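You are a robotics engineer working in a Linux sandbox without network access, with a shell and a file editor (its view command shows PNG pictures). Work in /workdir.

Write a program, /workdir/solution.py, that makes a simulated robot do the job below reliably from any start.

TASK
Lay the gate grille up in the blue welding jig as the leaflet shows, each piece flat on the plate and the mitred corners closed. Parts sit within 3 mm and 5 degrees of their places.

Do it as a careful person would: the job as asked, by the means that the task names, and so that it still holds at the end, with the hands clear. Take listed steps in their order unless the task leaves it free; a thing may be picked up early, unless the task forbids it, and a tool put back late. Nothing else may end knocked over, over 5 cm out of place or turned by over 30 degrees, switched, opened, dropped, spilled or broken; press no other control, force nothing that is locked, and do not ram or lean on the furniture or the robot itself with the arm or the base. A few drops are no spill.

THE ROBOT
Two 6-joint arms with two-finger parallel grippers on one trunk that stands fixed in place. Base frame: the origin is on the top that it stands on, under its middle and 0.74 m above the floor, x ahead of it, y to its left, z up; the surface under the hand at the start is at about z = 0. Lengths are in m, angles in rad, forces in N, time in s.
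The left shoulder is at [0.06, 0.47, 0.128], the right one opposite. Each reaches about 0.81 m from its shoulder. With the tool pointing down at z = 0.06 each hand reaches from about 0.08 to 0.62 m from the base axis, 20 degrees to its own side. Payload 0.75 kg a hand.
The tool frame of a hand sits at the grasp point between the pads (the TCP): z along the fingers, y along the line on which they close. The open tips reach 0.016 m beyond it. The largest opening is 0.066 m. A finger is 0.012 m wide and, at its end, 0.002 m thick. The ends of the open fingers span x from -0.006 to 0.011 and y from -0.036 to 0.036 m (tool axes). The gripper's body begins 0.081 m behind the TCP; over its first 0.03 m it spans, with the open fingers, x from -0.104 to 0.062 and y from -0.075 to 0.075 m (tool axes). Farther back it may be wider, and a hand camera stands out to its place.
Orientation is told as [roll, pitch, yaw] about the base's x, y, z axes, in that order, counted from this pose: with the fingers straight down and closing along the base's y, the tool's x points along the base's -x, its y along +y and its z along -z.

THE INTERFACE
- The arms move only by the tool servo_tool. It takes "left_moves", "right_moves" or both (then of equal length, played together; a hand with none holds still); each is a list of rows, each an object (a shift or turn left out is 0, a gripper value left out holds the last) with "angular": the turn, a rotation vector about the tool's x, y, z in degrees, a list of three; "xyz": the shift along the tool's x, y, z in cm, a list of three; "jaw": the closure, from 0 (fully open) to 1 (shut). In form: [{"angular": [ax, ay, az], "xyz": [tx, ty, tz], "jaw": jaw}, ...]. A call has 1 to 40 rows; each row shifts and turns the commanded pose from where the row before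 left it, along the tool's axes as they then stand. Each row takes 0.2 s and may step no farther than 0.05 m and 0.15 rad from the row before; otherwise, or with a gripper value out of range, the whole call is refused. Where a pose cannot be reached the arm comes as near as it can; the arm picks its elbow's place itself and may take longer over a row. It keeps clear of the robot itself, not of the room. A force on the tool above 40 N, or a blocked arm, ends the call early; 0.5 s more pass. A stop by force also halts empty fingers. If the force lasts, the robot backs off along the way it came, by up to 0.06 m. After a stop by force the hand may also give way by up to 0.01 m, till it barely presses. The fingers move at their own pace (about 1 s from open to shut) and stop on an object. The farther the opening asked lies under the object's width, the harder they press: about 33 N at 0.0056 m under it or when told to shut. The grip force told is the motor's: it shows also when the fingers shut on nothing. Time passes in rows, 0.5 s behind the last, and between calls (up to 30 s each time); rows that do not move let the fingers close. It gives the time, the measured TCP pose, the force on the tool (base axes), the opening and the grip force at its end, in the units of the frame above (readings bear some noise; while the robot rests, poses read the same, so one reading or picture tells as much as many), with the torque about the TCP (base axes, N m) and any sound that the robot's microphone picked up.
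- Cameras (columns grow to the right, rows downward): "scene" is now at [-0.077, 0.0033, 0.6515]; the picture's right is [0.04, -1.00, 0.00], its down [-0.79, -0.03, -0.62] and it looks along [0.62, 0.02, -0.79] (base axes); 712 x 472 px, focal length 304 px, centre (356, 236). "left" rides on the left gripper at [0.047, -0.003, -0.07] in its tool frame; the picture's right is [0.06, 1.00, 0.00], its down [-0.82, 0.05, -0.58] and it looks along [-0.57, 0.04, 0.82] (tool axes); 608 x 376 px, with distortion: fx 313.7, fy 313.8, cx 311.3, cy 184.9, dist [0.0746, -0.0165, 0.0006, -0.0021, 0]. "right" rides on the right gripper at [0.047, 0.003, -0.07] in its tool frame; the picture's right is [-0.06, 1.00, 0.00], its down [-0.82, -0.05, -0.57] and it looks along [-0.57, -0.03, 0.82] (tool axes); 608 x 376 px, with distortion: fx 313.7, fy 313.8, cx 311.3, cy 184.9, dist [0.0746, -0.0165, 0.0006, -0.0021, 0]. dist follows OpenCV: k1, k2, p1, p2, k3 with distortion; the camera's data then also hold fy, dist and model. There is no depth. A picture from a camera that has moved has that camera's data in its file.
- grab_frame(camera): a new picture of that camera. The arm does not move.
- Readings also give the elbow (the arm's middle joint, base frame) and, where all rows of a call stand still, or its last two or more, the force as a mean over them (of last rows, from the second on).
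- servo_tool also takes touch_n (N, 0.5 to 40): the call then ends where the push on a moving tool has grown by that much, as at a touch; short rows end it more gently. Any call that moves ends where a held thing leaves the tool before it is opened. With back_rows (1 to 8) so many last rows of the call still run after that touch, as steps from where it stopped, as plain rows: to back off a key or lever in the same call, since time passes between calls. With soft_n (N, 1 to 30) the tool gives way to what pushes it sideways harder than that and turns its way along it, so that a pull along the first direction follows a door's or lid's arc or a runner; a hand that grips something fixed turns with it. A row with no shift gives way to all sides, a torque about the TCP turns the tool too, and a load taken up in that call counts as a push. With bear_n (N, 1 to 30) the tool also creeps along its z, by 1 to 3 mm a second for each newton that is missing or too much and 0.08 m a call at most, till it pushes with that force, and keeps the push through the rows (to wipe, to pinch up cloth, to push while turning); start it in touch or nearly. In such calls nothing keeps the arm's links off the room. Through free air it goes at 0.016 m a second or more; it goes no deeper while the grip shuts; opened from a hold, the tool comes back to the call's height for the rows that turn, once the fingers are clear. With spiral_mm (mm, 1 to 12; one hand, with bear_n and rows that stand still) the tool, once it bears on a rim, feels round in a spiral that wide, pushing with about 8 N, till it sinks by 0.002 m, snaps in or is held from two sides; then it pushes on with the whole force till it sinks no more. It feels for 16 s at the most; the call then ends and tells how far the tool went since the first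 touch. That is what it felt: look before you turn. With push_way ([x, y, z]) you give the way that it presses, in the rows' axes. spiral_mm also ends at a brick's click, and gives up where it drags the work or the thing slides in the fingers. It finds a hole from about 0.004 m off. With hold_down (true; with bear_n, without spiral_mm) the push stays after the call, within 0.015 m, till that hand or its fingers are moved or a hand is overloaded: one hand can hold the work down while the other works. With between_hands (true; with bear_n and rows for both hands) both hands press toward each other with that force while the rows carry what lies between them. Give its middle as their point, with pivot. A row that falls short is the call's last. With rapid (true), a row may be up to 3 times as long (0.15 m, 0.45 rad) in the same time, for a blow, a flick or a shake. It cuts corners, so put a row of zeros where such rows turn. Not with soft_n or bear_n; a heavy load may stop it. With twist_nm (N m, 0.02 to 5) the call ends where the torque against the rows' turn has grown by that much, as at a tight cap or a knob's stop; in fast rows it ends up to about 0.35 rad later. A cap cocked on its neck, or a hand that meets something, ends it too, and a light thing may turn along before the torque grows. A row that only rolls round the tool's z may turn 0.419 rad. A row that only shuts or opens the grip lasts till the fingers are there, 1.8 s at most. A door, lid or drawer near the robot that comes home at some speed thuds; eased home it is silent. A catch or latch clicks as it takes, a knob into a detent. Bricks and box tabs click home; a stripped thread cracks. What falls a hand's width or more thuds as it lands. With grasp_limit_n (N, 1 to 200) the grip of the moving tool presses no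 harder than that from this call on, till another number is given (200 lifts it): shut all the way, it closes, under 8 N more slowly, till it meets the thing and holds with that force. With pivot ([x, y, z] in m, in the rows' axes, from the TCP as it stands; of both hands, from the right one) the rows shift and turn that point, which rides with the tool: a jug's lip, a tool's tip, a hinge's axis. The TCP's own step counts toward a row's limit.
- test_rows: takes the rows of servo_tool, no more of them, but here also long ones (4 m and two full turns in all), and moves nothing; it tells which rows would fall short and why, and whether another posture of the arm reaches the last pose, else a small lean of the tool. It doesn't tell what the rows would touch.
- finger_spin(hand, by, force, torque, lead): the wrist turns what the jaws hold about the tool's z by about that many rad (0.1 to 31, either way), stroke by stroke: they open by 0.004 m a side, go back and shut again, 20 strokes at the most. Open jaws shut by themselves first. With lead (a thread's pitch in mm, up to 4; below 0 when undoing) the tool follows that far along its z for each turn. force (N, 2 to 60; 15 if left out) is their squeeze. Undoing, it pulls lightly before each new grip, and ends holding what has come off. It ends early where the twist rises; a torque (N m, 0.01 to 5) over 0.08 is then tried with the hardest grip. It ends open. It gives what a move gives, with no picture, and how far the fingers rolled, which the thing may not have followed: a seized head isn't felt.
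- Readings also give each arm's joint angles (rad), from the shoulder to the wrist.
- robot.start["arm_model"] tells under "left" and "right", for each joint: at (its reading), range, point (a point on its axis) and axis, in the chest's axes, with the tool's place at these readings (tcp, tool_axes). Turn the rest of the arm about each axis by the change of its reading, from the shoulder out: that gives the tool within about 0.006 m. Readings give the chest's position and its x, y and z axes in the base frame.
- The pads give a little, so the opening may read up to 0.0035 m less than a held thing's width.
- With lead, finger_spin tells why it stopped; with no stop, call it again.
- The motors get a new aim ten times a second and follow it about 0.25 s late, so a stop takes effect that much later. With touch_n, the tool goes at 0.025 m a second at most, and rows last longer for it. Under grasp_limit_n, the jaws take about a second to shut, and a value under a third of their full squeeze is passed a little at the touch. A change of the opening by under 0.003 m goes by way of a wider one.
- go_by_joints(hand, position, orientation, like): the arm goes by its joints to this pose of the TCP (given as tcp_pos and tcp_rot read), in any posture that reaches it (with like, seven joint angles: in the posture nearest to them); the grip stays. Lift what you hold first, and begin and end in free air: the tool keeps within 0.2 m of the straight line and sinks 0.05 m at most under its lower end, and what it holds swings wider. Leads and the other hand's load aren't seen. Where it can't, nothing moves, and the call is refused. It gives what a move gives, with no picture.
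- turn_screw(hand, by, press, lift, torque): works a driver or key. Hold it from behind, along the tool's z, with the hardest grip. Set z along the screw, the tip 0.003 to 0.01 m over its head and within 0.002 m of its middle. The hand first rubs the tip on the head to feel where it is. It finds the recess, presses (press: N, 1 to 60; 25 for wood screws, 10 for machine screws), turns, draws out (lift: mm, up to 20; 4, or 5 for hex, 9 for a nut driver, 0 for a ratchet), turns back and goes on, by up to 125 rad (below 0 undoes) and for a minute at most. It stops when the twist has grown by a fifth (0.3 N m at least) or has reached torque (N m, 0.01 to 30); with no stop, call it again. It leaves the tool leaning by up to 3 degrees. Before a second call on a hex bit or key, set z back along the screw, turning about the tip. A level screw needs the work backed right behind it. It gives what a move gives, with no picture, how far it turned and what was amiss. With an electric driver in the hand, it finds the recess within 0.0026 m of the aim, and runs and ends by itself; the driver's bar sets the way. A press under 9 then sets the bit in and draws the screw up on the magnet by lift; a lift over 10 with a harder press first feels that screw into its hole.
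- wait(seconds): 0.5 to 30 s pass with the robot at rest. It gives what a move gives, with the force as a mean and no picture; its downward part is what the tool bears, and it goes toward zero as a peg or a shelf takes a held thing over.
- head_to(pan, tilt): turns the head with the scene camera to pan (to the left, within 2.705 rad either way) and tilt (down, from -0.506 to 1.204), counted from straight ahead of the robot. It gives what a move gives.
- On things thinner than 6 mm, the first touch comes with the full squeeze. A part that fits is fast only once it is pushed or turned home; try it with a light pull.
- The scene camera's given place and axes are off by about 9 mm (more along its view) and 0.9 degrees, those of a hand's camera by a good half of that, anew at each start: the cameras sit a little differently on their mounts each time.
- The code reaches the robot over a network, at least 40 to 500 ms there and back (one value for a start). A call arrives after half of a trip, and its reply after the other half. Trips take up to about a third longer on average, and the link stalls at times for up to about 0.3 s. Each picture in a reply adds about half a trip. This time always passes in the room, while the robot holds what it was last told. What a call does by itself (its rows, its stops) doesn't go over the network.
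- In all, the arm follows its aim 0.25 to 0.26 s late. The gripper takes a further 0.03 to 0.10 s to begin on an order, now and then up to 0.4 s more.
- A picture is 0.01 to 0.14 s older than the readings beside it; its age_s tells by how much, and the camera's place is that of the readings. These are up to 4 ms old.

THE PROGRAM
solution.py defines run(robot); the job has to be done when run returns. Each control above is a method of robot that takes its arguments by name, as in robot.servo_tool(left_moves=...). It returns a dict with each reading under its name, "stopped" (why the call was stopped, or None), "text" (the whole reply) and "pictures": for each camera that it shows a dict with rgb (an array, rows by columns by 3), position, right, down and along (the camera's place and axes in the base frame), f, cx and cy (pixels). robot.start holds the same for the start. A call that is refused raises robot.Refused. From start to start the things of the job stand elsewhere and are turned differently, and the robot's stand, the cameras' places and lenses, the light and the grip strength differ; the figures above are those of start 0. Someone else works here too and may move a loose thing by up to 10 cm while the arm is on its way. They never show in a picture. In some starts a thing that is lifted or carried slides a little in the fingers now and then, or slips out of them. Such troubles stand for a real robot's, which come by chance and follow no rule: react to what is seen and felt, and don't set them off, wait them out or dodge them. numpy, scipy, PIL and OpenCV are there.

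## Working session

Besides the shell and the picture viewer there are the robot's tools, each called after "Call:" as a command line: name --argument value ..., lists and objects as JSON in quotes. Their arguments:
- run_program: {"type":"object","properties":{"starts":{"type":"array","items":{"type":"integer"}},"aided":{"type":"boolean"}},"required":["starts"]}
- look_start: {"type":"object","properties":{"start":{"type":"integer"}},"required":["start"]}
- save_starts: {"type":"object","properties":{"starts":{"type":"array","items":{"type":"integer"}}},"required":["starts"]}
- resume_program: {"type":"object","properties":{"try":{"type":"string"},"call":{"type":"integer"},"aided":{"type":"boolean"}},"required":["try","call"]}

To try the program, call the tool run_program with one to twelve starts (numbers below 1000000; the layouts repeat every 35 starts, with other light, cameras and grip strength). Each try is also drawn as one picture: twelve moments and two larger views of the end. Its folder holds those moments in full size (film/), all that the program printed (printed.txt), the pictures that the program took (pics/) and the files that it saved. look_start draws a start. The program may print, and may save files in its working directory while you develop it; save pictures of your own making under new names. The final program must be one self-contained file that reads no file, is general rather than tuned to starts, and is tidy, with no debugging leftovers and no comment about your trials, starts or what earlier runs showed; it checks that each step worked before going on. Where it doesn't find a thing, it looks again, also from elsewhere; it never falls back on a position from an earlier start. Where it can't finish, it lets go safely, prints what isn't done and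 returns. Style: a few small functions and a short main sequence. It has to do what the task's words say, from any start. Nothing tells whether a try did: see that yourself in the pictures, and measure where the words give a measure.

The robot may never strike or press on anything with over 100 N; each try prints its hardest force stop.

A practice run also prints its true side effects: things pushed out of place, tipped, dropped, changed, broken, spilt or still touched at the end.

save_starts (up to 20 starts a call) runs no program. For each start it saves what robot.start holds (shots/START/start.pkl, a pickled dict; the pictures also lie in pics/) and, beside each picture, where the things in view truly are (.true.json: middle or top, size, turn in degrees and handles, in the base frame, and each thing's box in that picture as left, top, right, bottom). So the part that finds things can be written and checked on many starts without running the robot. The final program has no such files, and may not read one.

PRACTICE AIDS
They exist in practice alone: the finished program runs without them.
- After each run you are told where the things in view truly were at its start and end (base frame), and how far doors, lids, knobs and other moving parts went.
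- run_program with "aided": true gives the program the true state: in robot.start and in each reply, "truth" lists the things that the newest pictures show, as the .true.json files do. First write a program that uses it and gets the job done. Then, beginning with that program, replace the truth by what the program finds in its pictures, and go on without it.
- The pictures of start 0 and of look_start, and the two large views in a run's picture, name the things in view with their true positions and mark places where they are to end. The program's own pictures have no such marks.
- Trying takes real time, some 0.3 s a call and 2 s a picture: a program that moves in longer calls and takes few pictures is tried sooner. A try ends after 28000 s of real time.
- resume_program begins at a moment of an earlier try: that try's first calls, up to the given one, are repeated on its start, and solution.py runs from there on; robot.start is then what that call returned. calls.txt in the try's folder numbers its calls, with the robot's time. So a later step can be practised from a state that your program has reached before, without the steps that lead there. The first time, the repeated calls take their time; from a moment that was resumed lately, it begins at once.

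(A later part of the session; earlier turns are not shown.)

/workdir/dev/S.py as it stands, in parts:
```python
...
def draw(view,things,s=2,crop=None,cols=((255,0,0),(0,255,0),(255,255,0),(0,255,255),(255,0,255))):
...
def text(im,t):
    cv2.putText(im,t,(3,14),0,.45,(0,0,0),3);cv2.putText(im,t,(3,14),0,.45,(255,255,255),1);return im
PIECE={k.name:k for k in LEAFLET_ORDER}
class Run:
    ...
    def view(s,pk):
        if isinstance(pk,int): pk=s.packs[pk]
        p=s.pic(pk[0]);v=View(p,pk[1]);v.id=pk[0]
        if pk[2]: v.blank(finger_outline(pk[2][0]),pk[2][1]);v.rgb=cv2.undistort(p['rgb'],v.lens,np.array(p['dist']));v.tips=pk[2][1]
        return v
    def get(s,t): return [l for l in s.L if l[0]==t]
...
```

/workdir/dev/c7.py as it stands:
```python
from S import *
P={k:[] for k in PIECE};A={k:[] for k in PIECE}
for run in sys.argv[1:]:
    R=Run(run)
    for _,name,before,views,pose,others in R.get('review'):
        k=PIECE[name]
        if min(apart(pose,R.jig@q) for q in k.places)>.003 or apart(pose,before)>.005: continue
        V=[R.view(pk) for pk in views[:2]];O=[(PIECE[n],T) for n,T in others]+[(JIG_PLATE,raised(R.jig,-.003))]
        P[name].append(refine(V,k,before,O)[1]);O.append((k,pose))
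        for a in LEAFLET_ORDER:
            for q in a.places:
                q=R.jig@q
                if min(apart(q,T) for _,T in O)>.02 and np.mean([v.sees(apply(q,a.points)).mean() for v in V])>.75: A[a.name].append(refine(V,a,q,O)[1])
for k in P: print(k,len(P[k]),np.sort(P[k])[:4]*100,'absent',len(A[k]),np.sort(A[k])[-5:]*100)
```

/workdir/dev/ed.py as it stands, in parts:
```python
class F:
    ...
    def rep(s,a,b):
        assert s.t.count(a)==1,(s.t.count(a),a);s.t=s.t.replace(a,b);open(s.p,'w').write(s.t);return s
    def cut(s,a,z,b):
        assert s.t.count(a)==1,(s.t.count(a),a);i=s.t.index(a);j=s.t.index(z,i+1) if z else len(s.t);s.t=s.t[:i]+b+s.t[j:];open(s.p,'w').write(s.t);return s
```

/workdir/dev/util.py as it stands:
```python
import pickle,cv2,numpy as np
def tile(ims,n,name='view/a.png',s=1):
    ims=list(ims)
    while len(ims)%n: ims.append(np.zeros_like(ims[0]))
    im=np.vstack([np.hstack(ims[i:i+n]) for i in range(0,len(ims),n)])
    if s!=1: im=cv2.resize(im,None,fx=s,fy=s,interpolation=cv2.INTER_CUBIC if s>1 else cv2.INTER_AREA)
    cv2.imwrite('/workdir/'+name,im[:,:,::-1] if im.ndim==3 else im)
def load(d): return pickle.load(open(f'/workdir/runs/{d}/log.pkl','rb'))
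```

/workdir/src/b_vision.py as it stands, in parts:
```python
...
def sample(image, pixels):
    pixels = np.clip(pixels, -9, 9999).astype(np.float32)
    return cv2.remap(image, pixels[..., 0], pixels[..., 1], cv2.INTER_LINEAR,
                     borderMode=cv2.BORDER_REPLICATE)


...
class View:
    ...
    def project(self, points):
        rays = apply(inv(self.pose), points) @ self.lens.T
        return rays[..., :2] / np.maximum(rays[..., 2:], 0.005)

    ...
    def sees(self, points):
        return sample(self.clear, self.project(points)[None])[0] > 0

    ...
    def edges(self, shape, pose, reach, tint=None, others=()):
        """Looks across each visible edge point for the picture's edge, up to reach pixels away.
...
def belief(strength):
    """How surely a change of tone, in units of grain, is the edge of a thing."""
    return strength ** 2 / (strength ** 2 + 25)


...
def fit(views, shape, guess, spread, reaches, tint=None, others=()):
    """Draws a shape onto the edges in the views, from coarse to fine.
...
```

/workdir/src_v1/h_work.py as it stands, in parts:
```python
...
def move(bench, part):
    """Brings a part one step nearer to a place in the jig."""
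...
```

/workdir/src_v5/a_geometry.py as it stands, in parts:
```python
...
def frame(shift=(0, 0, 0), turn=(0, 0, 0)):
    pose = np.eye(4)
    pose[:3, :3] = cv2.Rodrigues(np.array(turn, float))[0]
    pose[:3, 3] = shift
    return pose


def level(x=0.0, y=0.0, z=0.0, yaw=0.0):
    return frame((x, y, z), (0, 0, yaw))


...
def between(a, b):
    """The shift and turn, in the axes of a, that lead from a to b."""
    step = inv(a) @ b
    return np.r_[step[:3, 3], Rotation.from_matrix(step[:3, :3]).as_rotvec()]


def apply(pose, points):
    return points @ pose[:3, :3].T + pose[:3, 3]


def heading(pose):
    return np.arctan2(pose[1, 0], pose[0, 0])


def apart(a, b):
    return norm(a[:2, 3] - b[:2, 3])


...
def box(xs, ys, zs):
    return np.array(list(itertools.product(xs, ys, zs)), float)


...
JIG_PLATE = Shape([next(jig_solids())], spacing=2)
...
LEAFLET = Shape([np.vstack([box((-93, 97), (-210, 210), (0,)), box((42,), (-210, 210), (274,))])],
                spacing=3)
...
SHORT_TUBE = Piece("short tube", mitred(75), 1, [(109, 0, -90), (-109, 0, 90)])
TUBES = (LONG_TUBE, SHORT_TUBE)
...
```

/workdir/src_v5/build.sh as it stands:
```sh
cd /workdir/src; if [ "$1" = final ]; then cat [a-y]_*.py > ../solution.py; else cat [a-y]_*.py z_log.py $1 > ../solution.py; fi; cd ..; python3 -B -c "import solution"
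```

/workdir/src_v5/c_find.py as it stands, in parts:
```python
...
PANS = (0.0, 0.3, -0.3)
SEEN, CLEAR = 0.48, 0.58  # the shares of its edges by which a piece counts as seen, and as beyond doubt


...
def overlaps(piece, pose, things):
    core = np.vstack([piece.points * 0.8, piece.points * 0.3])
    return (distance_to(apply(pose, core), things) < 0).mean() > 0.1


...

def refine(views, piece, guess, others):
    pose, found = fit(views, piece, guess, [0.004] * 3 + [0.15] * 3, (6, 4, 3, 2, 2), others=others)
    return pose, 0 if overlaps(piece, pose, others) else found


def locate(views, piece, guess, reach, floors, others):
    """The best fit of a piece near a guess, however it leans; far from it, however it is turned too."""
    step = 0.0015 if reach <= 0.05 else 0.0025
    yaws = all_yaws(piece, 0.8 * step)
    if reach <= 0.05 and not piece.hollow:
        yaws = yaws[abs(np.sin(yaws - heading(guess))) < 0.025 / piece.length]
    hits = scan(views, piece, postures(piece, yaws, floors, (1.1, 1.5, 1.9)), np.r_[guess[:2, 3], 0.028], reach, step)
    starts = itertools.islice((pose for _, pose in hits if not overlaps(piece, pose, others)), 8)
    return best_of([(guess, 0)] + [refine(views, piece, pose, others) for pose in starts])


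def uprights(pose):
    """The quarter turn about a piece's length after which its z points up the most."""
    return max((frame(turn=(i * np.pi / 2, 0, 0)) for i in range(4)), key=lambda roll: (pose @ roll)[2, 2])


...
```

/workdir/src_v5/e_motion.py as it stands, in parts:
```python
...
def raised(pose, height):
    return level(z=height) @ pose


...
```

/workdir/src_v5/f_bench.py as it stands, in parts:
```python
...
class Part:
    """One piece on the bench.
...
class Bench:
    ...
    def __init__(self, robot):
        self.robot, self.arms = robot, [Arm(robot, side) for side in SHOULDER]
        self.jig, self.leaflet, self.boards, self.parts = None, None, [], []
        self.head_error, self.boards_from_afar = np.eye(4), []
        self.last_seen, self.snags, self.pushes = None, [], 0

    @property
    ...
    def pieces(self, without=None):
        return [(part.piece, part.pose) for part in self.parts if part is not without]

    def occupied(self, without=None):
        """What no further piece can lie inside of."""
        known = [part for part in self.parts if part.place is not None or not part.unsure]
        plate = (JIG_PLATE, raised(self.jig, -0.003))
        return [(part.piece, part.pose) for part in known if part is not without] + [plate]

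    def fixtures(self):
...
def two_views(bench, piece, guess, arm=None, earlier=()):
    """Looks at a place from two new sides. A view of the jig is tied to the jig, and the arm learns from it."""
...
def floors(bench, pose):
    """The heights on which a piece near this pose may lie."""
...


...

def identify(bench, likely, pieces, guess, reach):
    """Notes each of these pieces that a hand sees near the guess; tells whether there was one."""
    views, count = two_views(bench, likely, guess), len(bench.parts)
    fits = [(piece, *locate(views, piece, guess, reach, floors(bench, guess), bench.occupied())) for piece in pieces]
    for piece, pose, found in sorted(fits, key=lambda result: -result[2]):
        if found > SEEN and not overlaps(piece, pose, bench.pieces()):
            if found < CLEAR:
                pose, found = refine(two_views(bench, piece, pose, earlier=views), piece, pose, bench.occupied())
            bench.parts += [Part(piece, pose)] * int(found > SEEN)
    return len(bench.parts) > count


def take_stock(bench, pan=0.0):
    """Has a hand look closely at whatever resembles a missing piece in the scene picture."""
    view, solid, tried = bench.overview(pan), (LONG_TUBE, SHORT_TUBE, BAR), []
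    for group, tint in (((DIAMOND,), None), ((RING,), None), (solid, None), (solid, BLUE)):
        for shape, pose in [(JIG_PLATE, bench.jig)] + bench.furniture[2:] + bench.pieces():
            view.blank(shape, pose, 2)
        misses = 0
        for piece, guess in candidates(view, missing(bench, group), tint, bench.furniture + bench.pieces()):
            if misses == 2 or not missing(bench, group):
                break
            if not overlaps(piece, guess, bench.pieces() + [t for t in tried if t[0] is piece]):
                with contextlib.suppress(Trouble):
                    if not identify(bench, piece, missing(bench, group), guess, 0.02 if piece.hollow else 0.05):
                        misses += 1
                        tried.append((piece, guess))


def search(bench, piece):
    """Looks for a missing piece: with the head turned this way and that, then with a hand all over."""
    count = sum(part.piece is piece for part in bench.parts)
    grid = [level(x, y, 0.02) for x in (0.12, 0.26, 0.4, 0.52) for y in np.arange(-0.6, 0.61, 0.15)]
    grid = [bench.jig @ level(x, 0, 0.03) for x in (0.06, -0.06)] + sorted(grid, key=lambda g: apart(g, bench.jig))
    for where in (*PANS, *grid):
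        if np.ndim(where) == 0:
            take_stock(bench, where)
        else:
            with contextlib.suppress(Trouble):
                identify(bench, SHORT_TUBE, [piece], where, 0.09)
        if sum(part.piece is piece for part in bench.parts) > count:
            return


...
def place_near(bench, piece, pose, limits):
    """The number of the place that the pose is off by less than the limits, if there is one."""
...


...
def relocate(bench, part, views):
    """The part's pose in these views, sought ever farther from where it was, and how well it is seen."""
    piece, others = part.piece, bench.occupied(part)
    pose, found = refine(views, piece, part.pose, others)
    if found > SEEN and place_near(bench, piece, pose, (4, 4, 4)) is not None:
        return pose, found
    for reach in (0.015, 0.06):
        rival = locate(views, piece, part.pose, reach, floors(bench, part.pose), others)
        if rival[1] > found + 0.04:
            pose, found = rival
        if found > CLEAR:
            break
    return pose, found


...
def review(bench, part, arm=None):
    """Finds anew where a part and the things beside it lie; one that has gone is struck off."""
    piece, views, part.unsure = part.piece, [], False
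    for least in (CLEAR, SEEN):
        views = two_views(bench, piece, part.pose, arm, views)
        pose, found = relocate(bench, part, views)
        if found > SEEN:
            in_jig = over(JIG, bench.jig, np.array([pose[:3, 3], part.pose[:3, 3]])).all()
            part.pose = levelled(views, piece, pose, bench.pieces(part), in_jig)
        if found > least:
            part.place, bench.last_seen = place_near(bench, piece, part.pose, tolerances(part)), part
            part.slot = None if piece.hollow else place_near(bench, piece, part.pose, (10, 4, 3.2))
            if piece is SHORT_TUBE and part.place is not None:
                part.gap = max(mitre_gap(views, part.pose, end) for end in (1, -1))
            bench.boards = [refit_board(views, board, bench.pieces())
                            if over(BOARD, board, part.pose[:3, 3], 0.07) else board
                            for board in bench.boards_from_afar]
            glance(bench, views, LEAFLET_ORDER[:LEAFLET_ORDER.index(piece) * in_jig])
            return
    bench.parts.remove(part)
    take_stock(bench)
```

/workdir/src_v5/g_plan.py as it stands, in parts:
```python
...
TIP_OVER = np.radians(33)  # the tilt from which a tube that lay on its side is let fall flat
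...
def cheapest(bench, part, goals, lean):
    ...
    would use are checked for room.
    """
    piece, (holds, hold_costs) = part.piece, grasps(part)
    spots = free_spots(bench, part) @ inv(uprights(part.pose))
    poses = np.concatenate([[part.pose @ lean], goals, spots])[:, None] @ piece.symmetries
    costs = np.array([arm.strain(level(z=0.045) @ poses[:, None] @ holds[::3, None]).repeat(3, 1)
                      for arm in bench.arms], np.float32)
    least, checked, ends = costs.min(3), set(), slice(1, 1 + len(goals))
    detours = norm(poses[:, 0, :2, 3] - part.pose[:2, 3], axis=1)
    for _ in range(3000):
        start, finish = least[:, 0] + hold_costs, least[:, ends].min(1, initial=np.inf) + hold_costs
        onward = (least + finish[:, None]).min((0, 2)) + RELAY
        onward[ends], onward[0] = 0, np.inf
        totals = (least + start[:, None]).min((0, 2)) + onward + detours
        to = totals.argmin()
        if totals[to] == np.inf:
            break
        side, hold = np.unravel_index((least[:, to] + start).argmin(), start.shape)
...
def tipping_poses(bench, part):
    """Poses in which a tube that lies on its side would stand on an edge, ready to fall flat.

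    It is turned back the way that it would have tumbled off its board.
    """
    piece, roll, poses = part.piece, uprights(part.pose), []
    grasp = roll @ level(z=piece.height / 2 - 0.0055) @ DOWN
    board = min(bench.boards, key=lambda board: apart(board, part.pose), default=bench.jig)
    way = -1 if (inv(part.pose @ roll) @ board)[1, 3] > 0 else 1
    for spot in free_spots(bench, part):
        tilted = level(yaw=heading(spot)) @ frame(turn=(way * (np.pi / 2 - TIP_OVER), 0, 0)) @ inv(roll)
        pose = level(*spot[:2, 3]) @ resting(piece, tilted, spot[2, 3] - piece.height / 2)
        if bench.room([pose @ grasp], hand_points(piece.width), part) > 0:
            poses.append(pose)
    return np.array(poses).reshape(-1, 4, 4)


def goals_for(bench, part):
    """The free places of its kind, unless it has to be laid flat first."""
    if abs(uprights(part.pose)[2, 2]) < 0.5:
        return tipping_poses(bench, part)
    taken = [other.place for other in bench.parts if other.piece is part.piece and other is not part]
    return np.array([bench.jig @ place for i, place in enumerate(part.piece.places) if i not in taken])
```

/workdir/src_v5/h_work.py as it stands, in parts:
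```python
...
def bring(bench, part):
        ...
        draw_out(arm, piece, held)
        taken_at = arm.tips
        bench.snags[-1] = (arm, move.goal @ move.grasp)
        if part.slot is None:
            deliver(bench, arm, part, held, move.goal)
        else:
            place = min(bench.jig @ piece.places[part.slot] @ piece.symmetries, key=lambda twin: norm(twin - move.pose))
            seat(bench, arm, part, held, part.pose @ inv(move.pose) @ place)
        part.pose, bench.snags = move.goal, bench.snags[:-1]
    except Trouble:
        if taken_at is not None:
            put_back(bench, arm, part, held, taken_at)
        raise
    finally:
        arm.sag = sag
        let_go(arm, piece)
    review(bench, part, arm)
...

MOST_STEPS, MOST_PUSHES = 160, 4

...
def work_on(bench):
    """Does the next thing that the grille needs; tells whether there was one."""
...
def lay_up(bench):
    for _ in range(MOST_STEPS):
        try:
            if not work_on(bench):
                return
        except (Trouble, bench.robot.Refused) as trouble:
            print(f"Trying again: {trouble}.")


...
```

```bash
cd /workdir/dev; cat > e30.py <<'E'
from ed import F
F('c_find.py').rep('''SEEN, CLEAR = 0.48, 0.58  # the shares of its edges by which a piece counts as seen, and as beyond doubt
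''','''SEEN, CLEAR = 0.45, 0.58  # the shares of its edges by which a piece counts as seen, and as beyond doubt
TURNED_OVER = frame(turn=(0, np.pi, 0))  # a tube looks the same either way up
''')
f=F('f_bench.py')
f.rep('''        self.last_seen, self.snags, self.pushes = None, [], 0
''','''        self.last_seen, self.snags, self.pushes, self.vain_looks = None, [], 0, 0

    @property
    def enough(self):
        """The share of its edges that a piece has to show; less is asked after looking in vain."""
        return max(SEEN - 0.012 * self.vain_looks, 0.37)
''')
f.rep('''        plate = (JIG_PLATE, raised(self.jig, -0.003))
        return [(part.piece, part.pose) for part in known if part is not without] + [plate]
''','''        fixed = [(JIG_PLATE, raised(self.jig, -0.003)), (LEAFLET, self.leaflet @ level(0.015))]
        return [(part.piece, part.pose) for part in known if part is not without] + fixed
''')
f.cut('def identify(','def take_stock','''def on_its_side(pose):
    return abs(uprights(pose)[2, 2]) < 0.5


def as_tumbled(bench, piece, pose):
    """A tube found on its side is taken to have rolled off its board, top first."""
    board = min(bench.boards, key=lambda board: apart(board, pose), default=bench.jig)
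    top_to_board = pose[:2, 2] @ (board - pose)[:2, 3] > 0
    return pose @ TURNED_OVER if piece in TUBES and on_its_side(pose) and top_to_board else pose


def identify(bench, likely, pieces, guess, reach):
    """Notes each of these pieces that a hand sees near the guess; tells whether there was one."""
    views, count = two_views(bench, likely, guess), len(bench.parts)
    fits = [(piece, *locate(views, piece, guess, reach, floors(bench, guess), bench.occupied())) for piece in pieces]
    for piece, pose, found in sorted(fits, key=lambda result: -result[2]):
        if found > bench.enough and not overlaps(piece, pose, bench.pieces()):
            if found < CLEAR or apart(pose, guess) > 0.05:
                further = two_views(bench, piece, pose, earlier=views)
                pose, found = refine(views + further, piece, pose, bench.occupied())
            if found > bench.enough:
                bench.parts.append(Part(piece, as_tumbled(bench, piece, pose)))
    return len(bench.parts) > count


''')
f.rep('''    for where in (*PANS, *grid):
        if np.ndim(where) == 0:
            take_stock(bench, where)
''','''    for where in (*PANS, *grid, *PANS):
        if np.ndim(where) == 0:
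            take_stock(bench, where)
            bench.vain_looks += 1
''')
f.rep('''            break
    return pose, found


def glance''','''            break
    return pose @ TURNED_OVER if on_its_side(pose) and pose[:3, 0] @ part.pose[:3, 0] < 0 else pose, found


def glance''')
f.rep('''    for least in (CLEAR, SEEN):
        views = two_views(bench, piece, part.pose, arm, views)
        pose, found = relocate(bench, part, views)
        if found > SEEN:
''','''    for least in (CLEAR, bench.enough):
        views += two_views(bench, piece, part.pose, arm, views)
        pose, found = relocate(bench, part, views)
        if found > bench.enough:
''')
f.rep('''    bench.parts.remove(part)
''','''    bench.parts.remove(part)
    bench.vain_looks += 1
''')
f.rep("    if found > SEEN and place_near(bench, piece, pose, (4, 4, 4))","    if found > SEEN + 0.03 and place_near(bench, piece, pose, (4, 4, 4))")
g=F('g_plan.py')
g.rep('''    detours = norm(poses[:, 0, :2, 3] - part.pose[:2, 3], axis=1)
''','''    near_pole = np.maximum(0.18 - norm(poses[:, 0, :2, 3], axis=1), 0)
    detours = norm(poses[:, 0, :2, 3] - part.pose[:2, 3], axis=1) + 10 * near_pole
''')
g.rep('''    """Poses in which a tube that lies on its side would stand on an edge, ready to fall flat.

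    It is turned back the way that it would have tumbled off its board.
    """
''','''    """Poses in which a tube that lies on its side would stand on an edge, ready to fall flat, top up."""
''')
g.rep('''    board = min(bench.boards, key=lambda board: apart(board, part.pose), default=bench.jig)
    way = -1 if (inv(part.pose @ roll) @ board)[1, 3] > 0 else 1
''','')
g.rep("frame(turn=(way * (np.pi / 2 - TIP_OVER), 0, 0)) @ inv(roll)","frame(turn=(-roll[2, 1] * TIP_OVER, 0, 0))")
g.rep("    if abs(uprights(part.pose)[2, 2]) < 0.5:","    if on_its_side(part.pose):")
h=F('h_work.py')
h.rep("        part.pose, bench.snags = move.goal, bench.snags[:-1]","        part.pose, bench.snags, bench.vain_looks = move.goal, bench.snags[:-1], 0")
h.rep("MOST_STEPS, MOST_PUSHES = 160, 4","MOST_STEPS, MOST_SECONDS, MOST_PUSHES = 200, 9000, 4")
h.rep('''            if not work_on(bench):
''','''            if max(arm.reply["clock"] for arm in bench.arms) > MOST_SECONDS or not work_on(bench):
''')
E
python3 e30.py; cat > t.py <<'E'
from S import *
# old against new tipping direction
class B: pass
b=B();b.boards=[level(.3,.3)];b.jig=level()
for y in (.1,.5):
  for r in (1.57,-1.57):
    for yaw in (0,3.14):
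      p=level(.3,y,.01,yaw)@frame(turn=(r,0,0));roll=uprights(p)
      way=-1 if (inv(p@roll)@b.boards[0])[1,3]>0 else 1
      old=level(yaw=yaw)@frame(turn=(way*(np.pi/2-TIP_OVER),0,0))@inv(roll)@inv(frame(-p[:3,3])@p)
      q=as_tumbled(b,SHORT_TUBE,p);roll=uprights(q)
      new=level(yaw=heading(q))@frame(turn=(-roll[2,1]*TIP_OVER,0,0))@inv(frame(-q[:3,3])@q)
      print(between(np.eye(4),old)[3:]*57.3,between(np.eye(4),new)[3:]*57.3)
E
python3 t.py; OMP_NUM_THREADS=1 timeout 400 python3 p1.py 21 8 1
```

```text
[-57.   0.   0.] [-57.   0.   0.]
[-57.    0.1   0. ] [-57.    0.1   0. ]
[-57.   0.   0.] [-57.  -0.  -0.]
[-57.    0.1   0. ] [-57.    0.1   0. ]
[57.  0.  0.] [57. -0.  0.]
[57.  -0.1  0. ] [57.  -0.1  0. ]
[57.  0.  0.] [57.  0.  0.]
[57.  -0.1 -0. ] [57.  -0.1  0. ]
21 13s r:Rp11 r:RL r:RL d:Rp22 d:Rd8p22 b:Ld5p11 l:Ls-16p11 l:Ls-16p11 s:Ld8 s:Ld8
8 11s d:Rp11 d:Rd8p22 l:Ls16p11 l:Ls-16p11 s:Ld8 s:Ls-16Rd8
1 35s r:Rp11 r:RL d:Lp11 d:Rd8p22 b:RL b:RL l:Ls-50Ls-16p11 l:Ls16p11 s:Ld8p11 s:Ls-33p22Ld8
```

```bash
cd /workdir/dev; rm -f ../runs/020_start231/log.pkl; (OMP_NUM_THREADS=1 timeout 500 python3 c7.py $(ls ../runs | grep -E '^020' | grep -v 231) > /tmp/o1 &  OMP_NUM_THREADS=1 timeout 500 python3 c7.py $(ls ../runs | grep -E '^019') > /tmp/o2; wait); cat /tmp/o1 /tmp/o2
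```

```text
ring 45 [21.1 65.1 65.2 67.4] absent 11 [16.1 17.1 17.3 18.7 20.7]
diamond 22 [69.7 69.9 71.1 72.9] absent 25 [17.2 18.3 18.8 19.8 22.5]
bar 23 [64.4 66.  67.6 68.4] absent 68 [14.1 16.6 17.6 19.1 19.3]
long tube 95 [64.1 65.2 66.  66.3] absent 19 [24.1 26.1 27.1 28.  29.3]
short tube 54 [72.3 73.  73.5 74.4] absent 41 [51.7 52.  54.  55.1 77.7]
ring 48 [65.  67.3 67.5 67.7] absent 10 [18.6 18.7 19.7 20.6 21.7]
diamond 23 [68.2 68.9 69.2 72. ] absent 28 [13.  15.4 16.4 19.5 19.8]
bar 24 [46.4 63.1 64.3 66.2] absent 72 [15.1 16.4 16.8 18.1 22.3]
long tube 91 [63.4 64.1 65.3 65.4] absent 19 [22.5 22.8 28.3 31.7 39.1]
short tube 60 [59.3 62.4 69.9 74.6] absent 36 [41.8 46.5 48.4 59.7 65.4]
```

```bash
cd /workdir/dev; cat > c10.py <<'E'
from S import *
ims=[]
for run in sys.argv[1:]:
    R=Run(run)
    for _,name,before,views,pose,others in R.get('review'):
        k=PIECE[name]
        if k not in TUBES or min(apart(pose,R.jig@q) for q in k.places)>.003 or apart(pose,before)>.005: continue
        O=[(PIECE[n],T) for n,T in others]+[(JIG_PLATE,raised(R.jig,-.003)),(k,pose)];a=SHORT_TUBE
        for q in a.places:
            q=R.jig@q
            if min(apart(q,T) for _,T in O)<.02: continue
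            V=[R.view(pk) for pk in views[:2]]
            if np.mean([v.sees(apply(q,a.points)).mean() for v in V])>.75:
                T,f=refine(V,a,q,O)
                if f>.45:
                    print(run,views[0][0],'%.2f'%f,between(q,T)*U)
                    if f>.54: ims+=[text(draw(v,[(a,T)],1.5,(q[:3,3],400,330)),'%s p%d %.2f'%(run[-3:],v.id,f)) for v in V]
tile(ims,4,s=.8)
E
OMP_NUM_THREADS=1 timeout 550 python3 c10.py $(ls ../runs | grep -E '^0(20|19)' | grep -v 231)
```

```text
019_start221 123 0.46 [-1.  -3.2 -0.8 -0.9  1.2  3.1]
019_start222 123 0.48 [-0.6 -2.  -2.  -1.4 -1.5 -0.9]
019_start226 126 0.60 [ 1.1 -1.3  1.6  5.  -0.8 -1.5]
019_start230 123 0.65 [ 0.5 -0.1  1.   4.6 -0.7 -1.9]
020_start211 166 0.78 [ 0.8  1.2  0.  -3.7  0.  -0.8]
020_start236 139 0.49 [ 0.1 -0.6 -0.5 -6.6  0.3 -0.1]
020_start236 154 0.46 [-0.7 -0.3 -0.8 -6.1  0.2 -0.6]
020_start236 156 0.49 [ 1.1 -0.1  0.1  3.8 -0.7 -0.9]
020_start236 169 0.52 [ 0.6  0.8 -1.4 -8.7 -1.1 -3. ]
020_start236 179 0.51 [-0.  -0.7 -0.4 -7.1  0.5  0.2]
020_start242 123 0.55 [ 0.7  0.5  2.1  0.1 -0.6 -1.1]
020_start243 135 0.54 [-1.1 -0.7 -0.8  1.2 -0.3 -0.2]
020_start253 120 0.52 [ 0.4 -0.6 -0.   1.1 -0.5 -0.4]
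```

View /workdir/view/a.png

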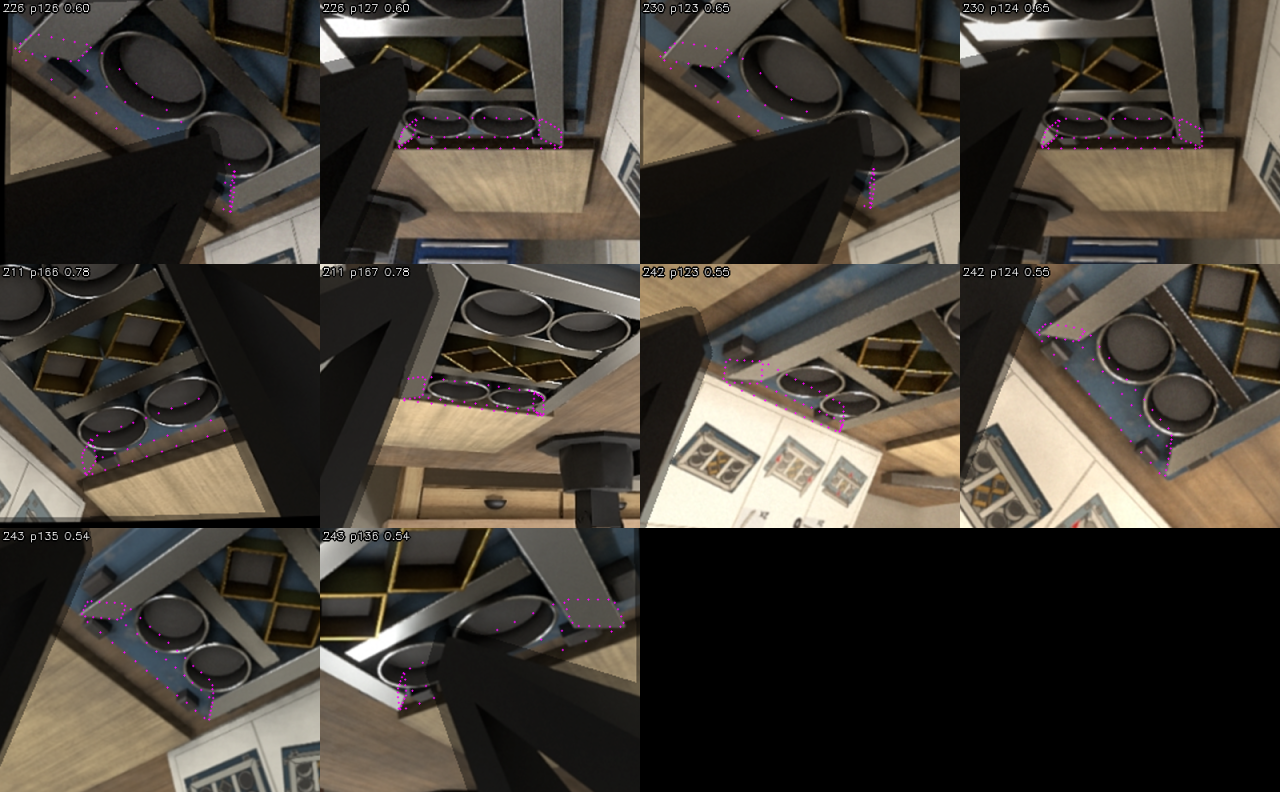

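```bash
cd /workdir/dev; cat > c11.py <<'E'
from S import *
def blue(views,piece,pose):
    top=apply(pose@uprights(pose),box(np.linspace(-.35,.35,15)*piece.length,(-.004,0,.004),(piece.height/2,)))
    b=np.concatenate([sample(v.tones,v.project(top)[None])[0,v.sees(top),1] for v in views]+[[0]])
    return np.percentile(b,80)
P=[];A=[]
for run in sys.argv[1:]:
    R=Run(run)
    for _,name,before,views,pose,others in R.get('review'):
        k=PIECE[name]
        if k.hollow or apart(pose,before)>.005: continue
        V=[R.view(pk) for pk in views[:2]];P.append((round(100*blue(V,k,pose)),run[-3:],name[0],views[0][0]))
        if k not in TUBES or min(apart(pose,R.jig@q) for q in k.places)>.003: continue
        O=[(PIECE[n],T) for n,T in others]+[(JIG_PLATE,raised(R.jig,-.003)),(k,pose)];a=SHORT_TUBE
        for q in a.places:
            q=R.jig@q
            if min(apart(q,T) for _,T in O)<.02: continue
            if np.mean([v.sees(apply(q,a.points)).mean() for v in V])>.75:
                T,f=refine(V,a,q,O)
                if f>.37: A.append((round(100*blue(V,a,T)),round(f*100)))
print(len(P),sorted(P)[-12:]);print(sorted(A))
E
(OMP_NUM_THREADS=1 timeout 500 python3 c11.py $(ls ../runs | grep -E '^020' | grep -v 231) > /tmp/o1 &  OMP_NUM_THREADS=1 timeout 500 python3 c11.py $(ls ../runs | grep -E '^01[89]') > /tmp/o2; wait); cat /tmp/o1 /tmp/o2
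```

```text
267 [(0, '253', 's', 142), (0, '253', 's', 152), (1, '235', 'l', 126), (1, '235', 's', 119), (1, '236', 's', 201), (1, '240', 'l', 229), (1, '240', 's', 236), (2, '242', 'l', 108), (3, '235', 'l', 102), (3, '235', 's', 124), (3, '235', 's', 146), (4, '233', 'l', 129)]
[(-28, 78), (-17, 51), (-16, 46), (-16, 49), (-16, 52), (-9, 44), (2, 49), (12, 41), (15, 55), (18, 38), (18, 39), (18, 39), (19, 41), (20, 38), (30, 54), (31, 52)]
488 [(6, '237', 'l', 145), (6, '237', 'l', 165), (7, '237', 'l', 121), (7, '237', 'l', 156), (7, '237', 's', 154), (7, '237', 's', 169), (9, '237', 'l', 131), (10, '220', 's', 132), (11, '220', 'l', 118), (11, '220', 'l', 136), (11, '220', 'l', 147), (28, '218', 'b', 124)]
[(-12, 41), (-7, 65), (-2, 48), (-1, 48), (0, 47), (0, 49), (6, 39), (7, 57), (12, 60), (14, 41), (19, 42), (20, 42), (22, 38), (24, 46), (24, 48), (27, 40), (29, 41)]
```

```bash
cd /workdir/dev; python3 - <<'E'
t=open('c11.py').read()
i=t.index('def blue');j=t.index('P=[];A=[]')
t=t[:i]+'''def blue(views,piece,pose):
    top=apply(pose@uprights(pose),box(np.linspace(-.35,.35,40)*piece.length,np.linspace(-.25,.25,4)*piece.width,(piece.height/2,)))
    out=[]
    for v in views:
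        px=v.project(top[v.sees(top)])[None]
        if px.size:
            ch=norm([(sample(v.tones,px+d)-sample(v.tones,px-d))[0]/v.grain for d in np.eye(2)],axis=(0,2))
            out.append(belief(ch))
    return np.concatenate(out).mean()
'''+t[j:]
open('c11.py','w').write(t)
E
(OMP_NUM_THREADS=1 timeout 500 python3 c11.py $(ls ../runs | grep -E '^020' | grep -v 231) > /tmp/o1 &  OMP_NUM_THREADS=1 timeout 500 python3 c11.py $(ls ../runs | grep -E '^01[89]') > /tmp/o2; wait); cat /tmp/o1 /tmp/o2
```

```text
267 [(9, '236', 'b', 105), (9, '240', 'b', 198), (9, '240', 'b', 208), (9, '242', 'b', 94), (9, '243', 'b', 91), (9, '244', 'b', 118), (10, '232', 'b', 98), (10, '235', 'b', 100), (10, '236', 'b', 92), (11, '242', 'b', 96), (12, '235', 'b', 92), (29, '244', 'l', 137)]
[(26, 52), (30, 38), (30, 39), (31, 39), (36, 41), (37, 38), (41, 55), (45, 41), (45, 54), (59, 49), (62, 52), (65, 46), (65, 49), (65, 51), (69, 78), (71, 44)]
488 [(10, '228', 'b', 106), (10, '237', 'b', 83), (10, '269', 'b', 104), (10, '269', 'b', 111), (11, '195', 'b', 95), (11, '218', 'b', 131), (11, '221', 'b', 112), (12, '228', 'b', 111), (14, '216', 'b', 109), (14, '218', 'b', 111), (14, '223', 'b', 79), (22, '218', 'b', 124)]
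[(31, 48), (36, 40), (47, 42), (47, 60), (47, 65), (48, 38), (51, 48), (55, 41), (56, 46), (57, 41), (61, 47), (62, 39), (63, 42), (65, 49), (66, 41), (66, 48), (69, 57)]
```

```bash
cd /workdir/dev; cat > e31.py <<'E'
from ed import F
F('c_find.py').cut('def refine(','def locate','''def clutter(views, piece, pose):
    """How much of a solid piece's top, which is smooth, shows edges."""
    spots = box(np.linspace(-0.35, 0.35, 40), np.linspace(-0.25, 0.25, 4), (0.5,))
    top, beliefs = apply(pose @ uprights(pose), spots * np.ptp(piece.corners, axis=0)), [0]
    for view in views:
        pixels = view.project(top)[None]
        changes = [sample(view.tones, pixels + step)[0] - sample(view.tones, pixels - step)[0] for step in np.eye(2)]
        beliefs.extend(belief(norm(changes / view.grain, axis=(0, 2)))[view.sees(top)])
    return np.mean(beliefs)


def refine(views, piece, guess, others):
    pose, found = fit(views, piece, guess, [0.004] * 3 + [0.15] * 3, (6, 4, 3, 2, 2), others=others)
    if not piece.hollow:
        found -= max(clutter(views, piece, pose) - 0.13, 0)
    return pose, 0 if overlaps(piece, pose, others) else found


''')
F('f_bench.py').rep("found > SEEN + 0.03 and","found > SEEN and")
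E
python3 e31.py; cd ..; sh src/build.sh; python3 -c "import solution"; cd dev; OMP_NUM_THREADS=1 timeout 500 python3 c7.py 020_start211 020_start236 020_start253 019_start221; rm -rf ../runs/00* ../runs/01[0-3]*
```

```text
ring 16 [67.4 67.7 68.9 69.8] absent 3 [16.1 20.6 20.7]
diamond 8 [72.9 74.6 75.9 76.3] absent 8 [ 8.6 11.6 13.1 16.5 19.8]
bar 8 [64.4 67.5 69.2 69.2] absent 23 [ 6.8  8.1  8.7  9.8 10.9]
long tube 39 [64.1 65.2 66.  66.3] absent 6 [ 7.7  8.1 11.4 13.2 13.3]
short tube 23 [69.9 73.  73.5 74.4] absent 14 [16.2 19.5 19.8 22.2 39. ]
```

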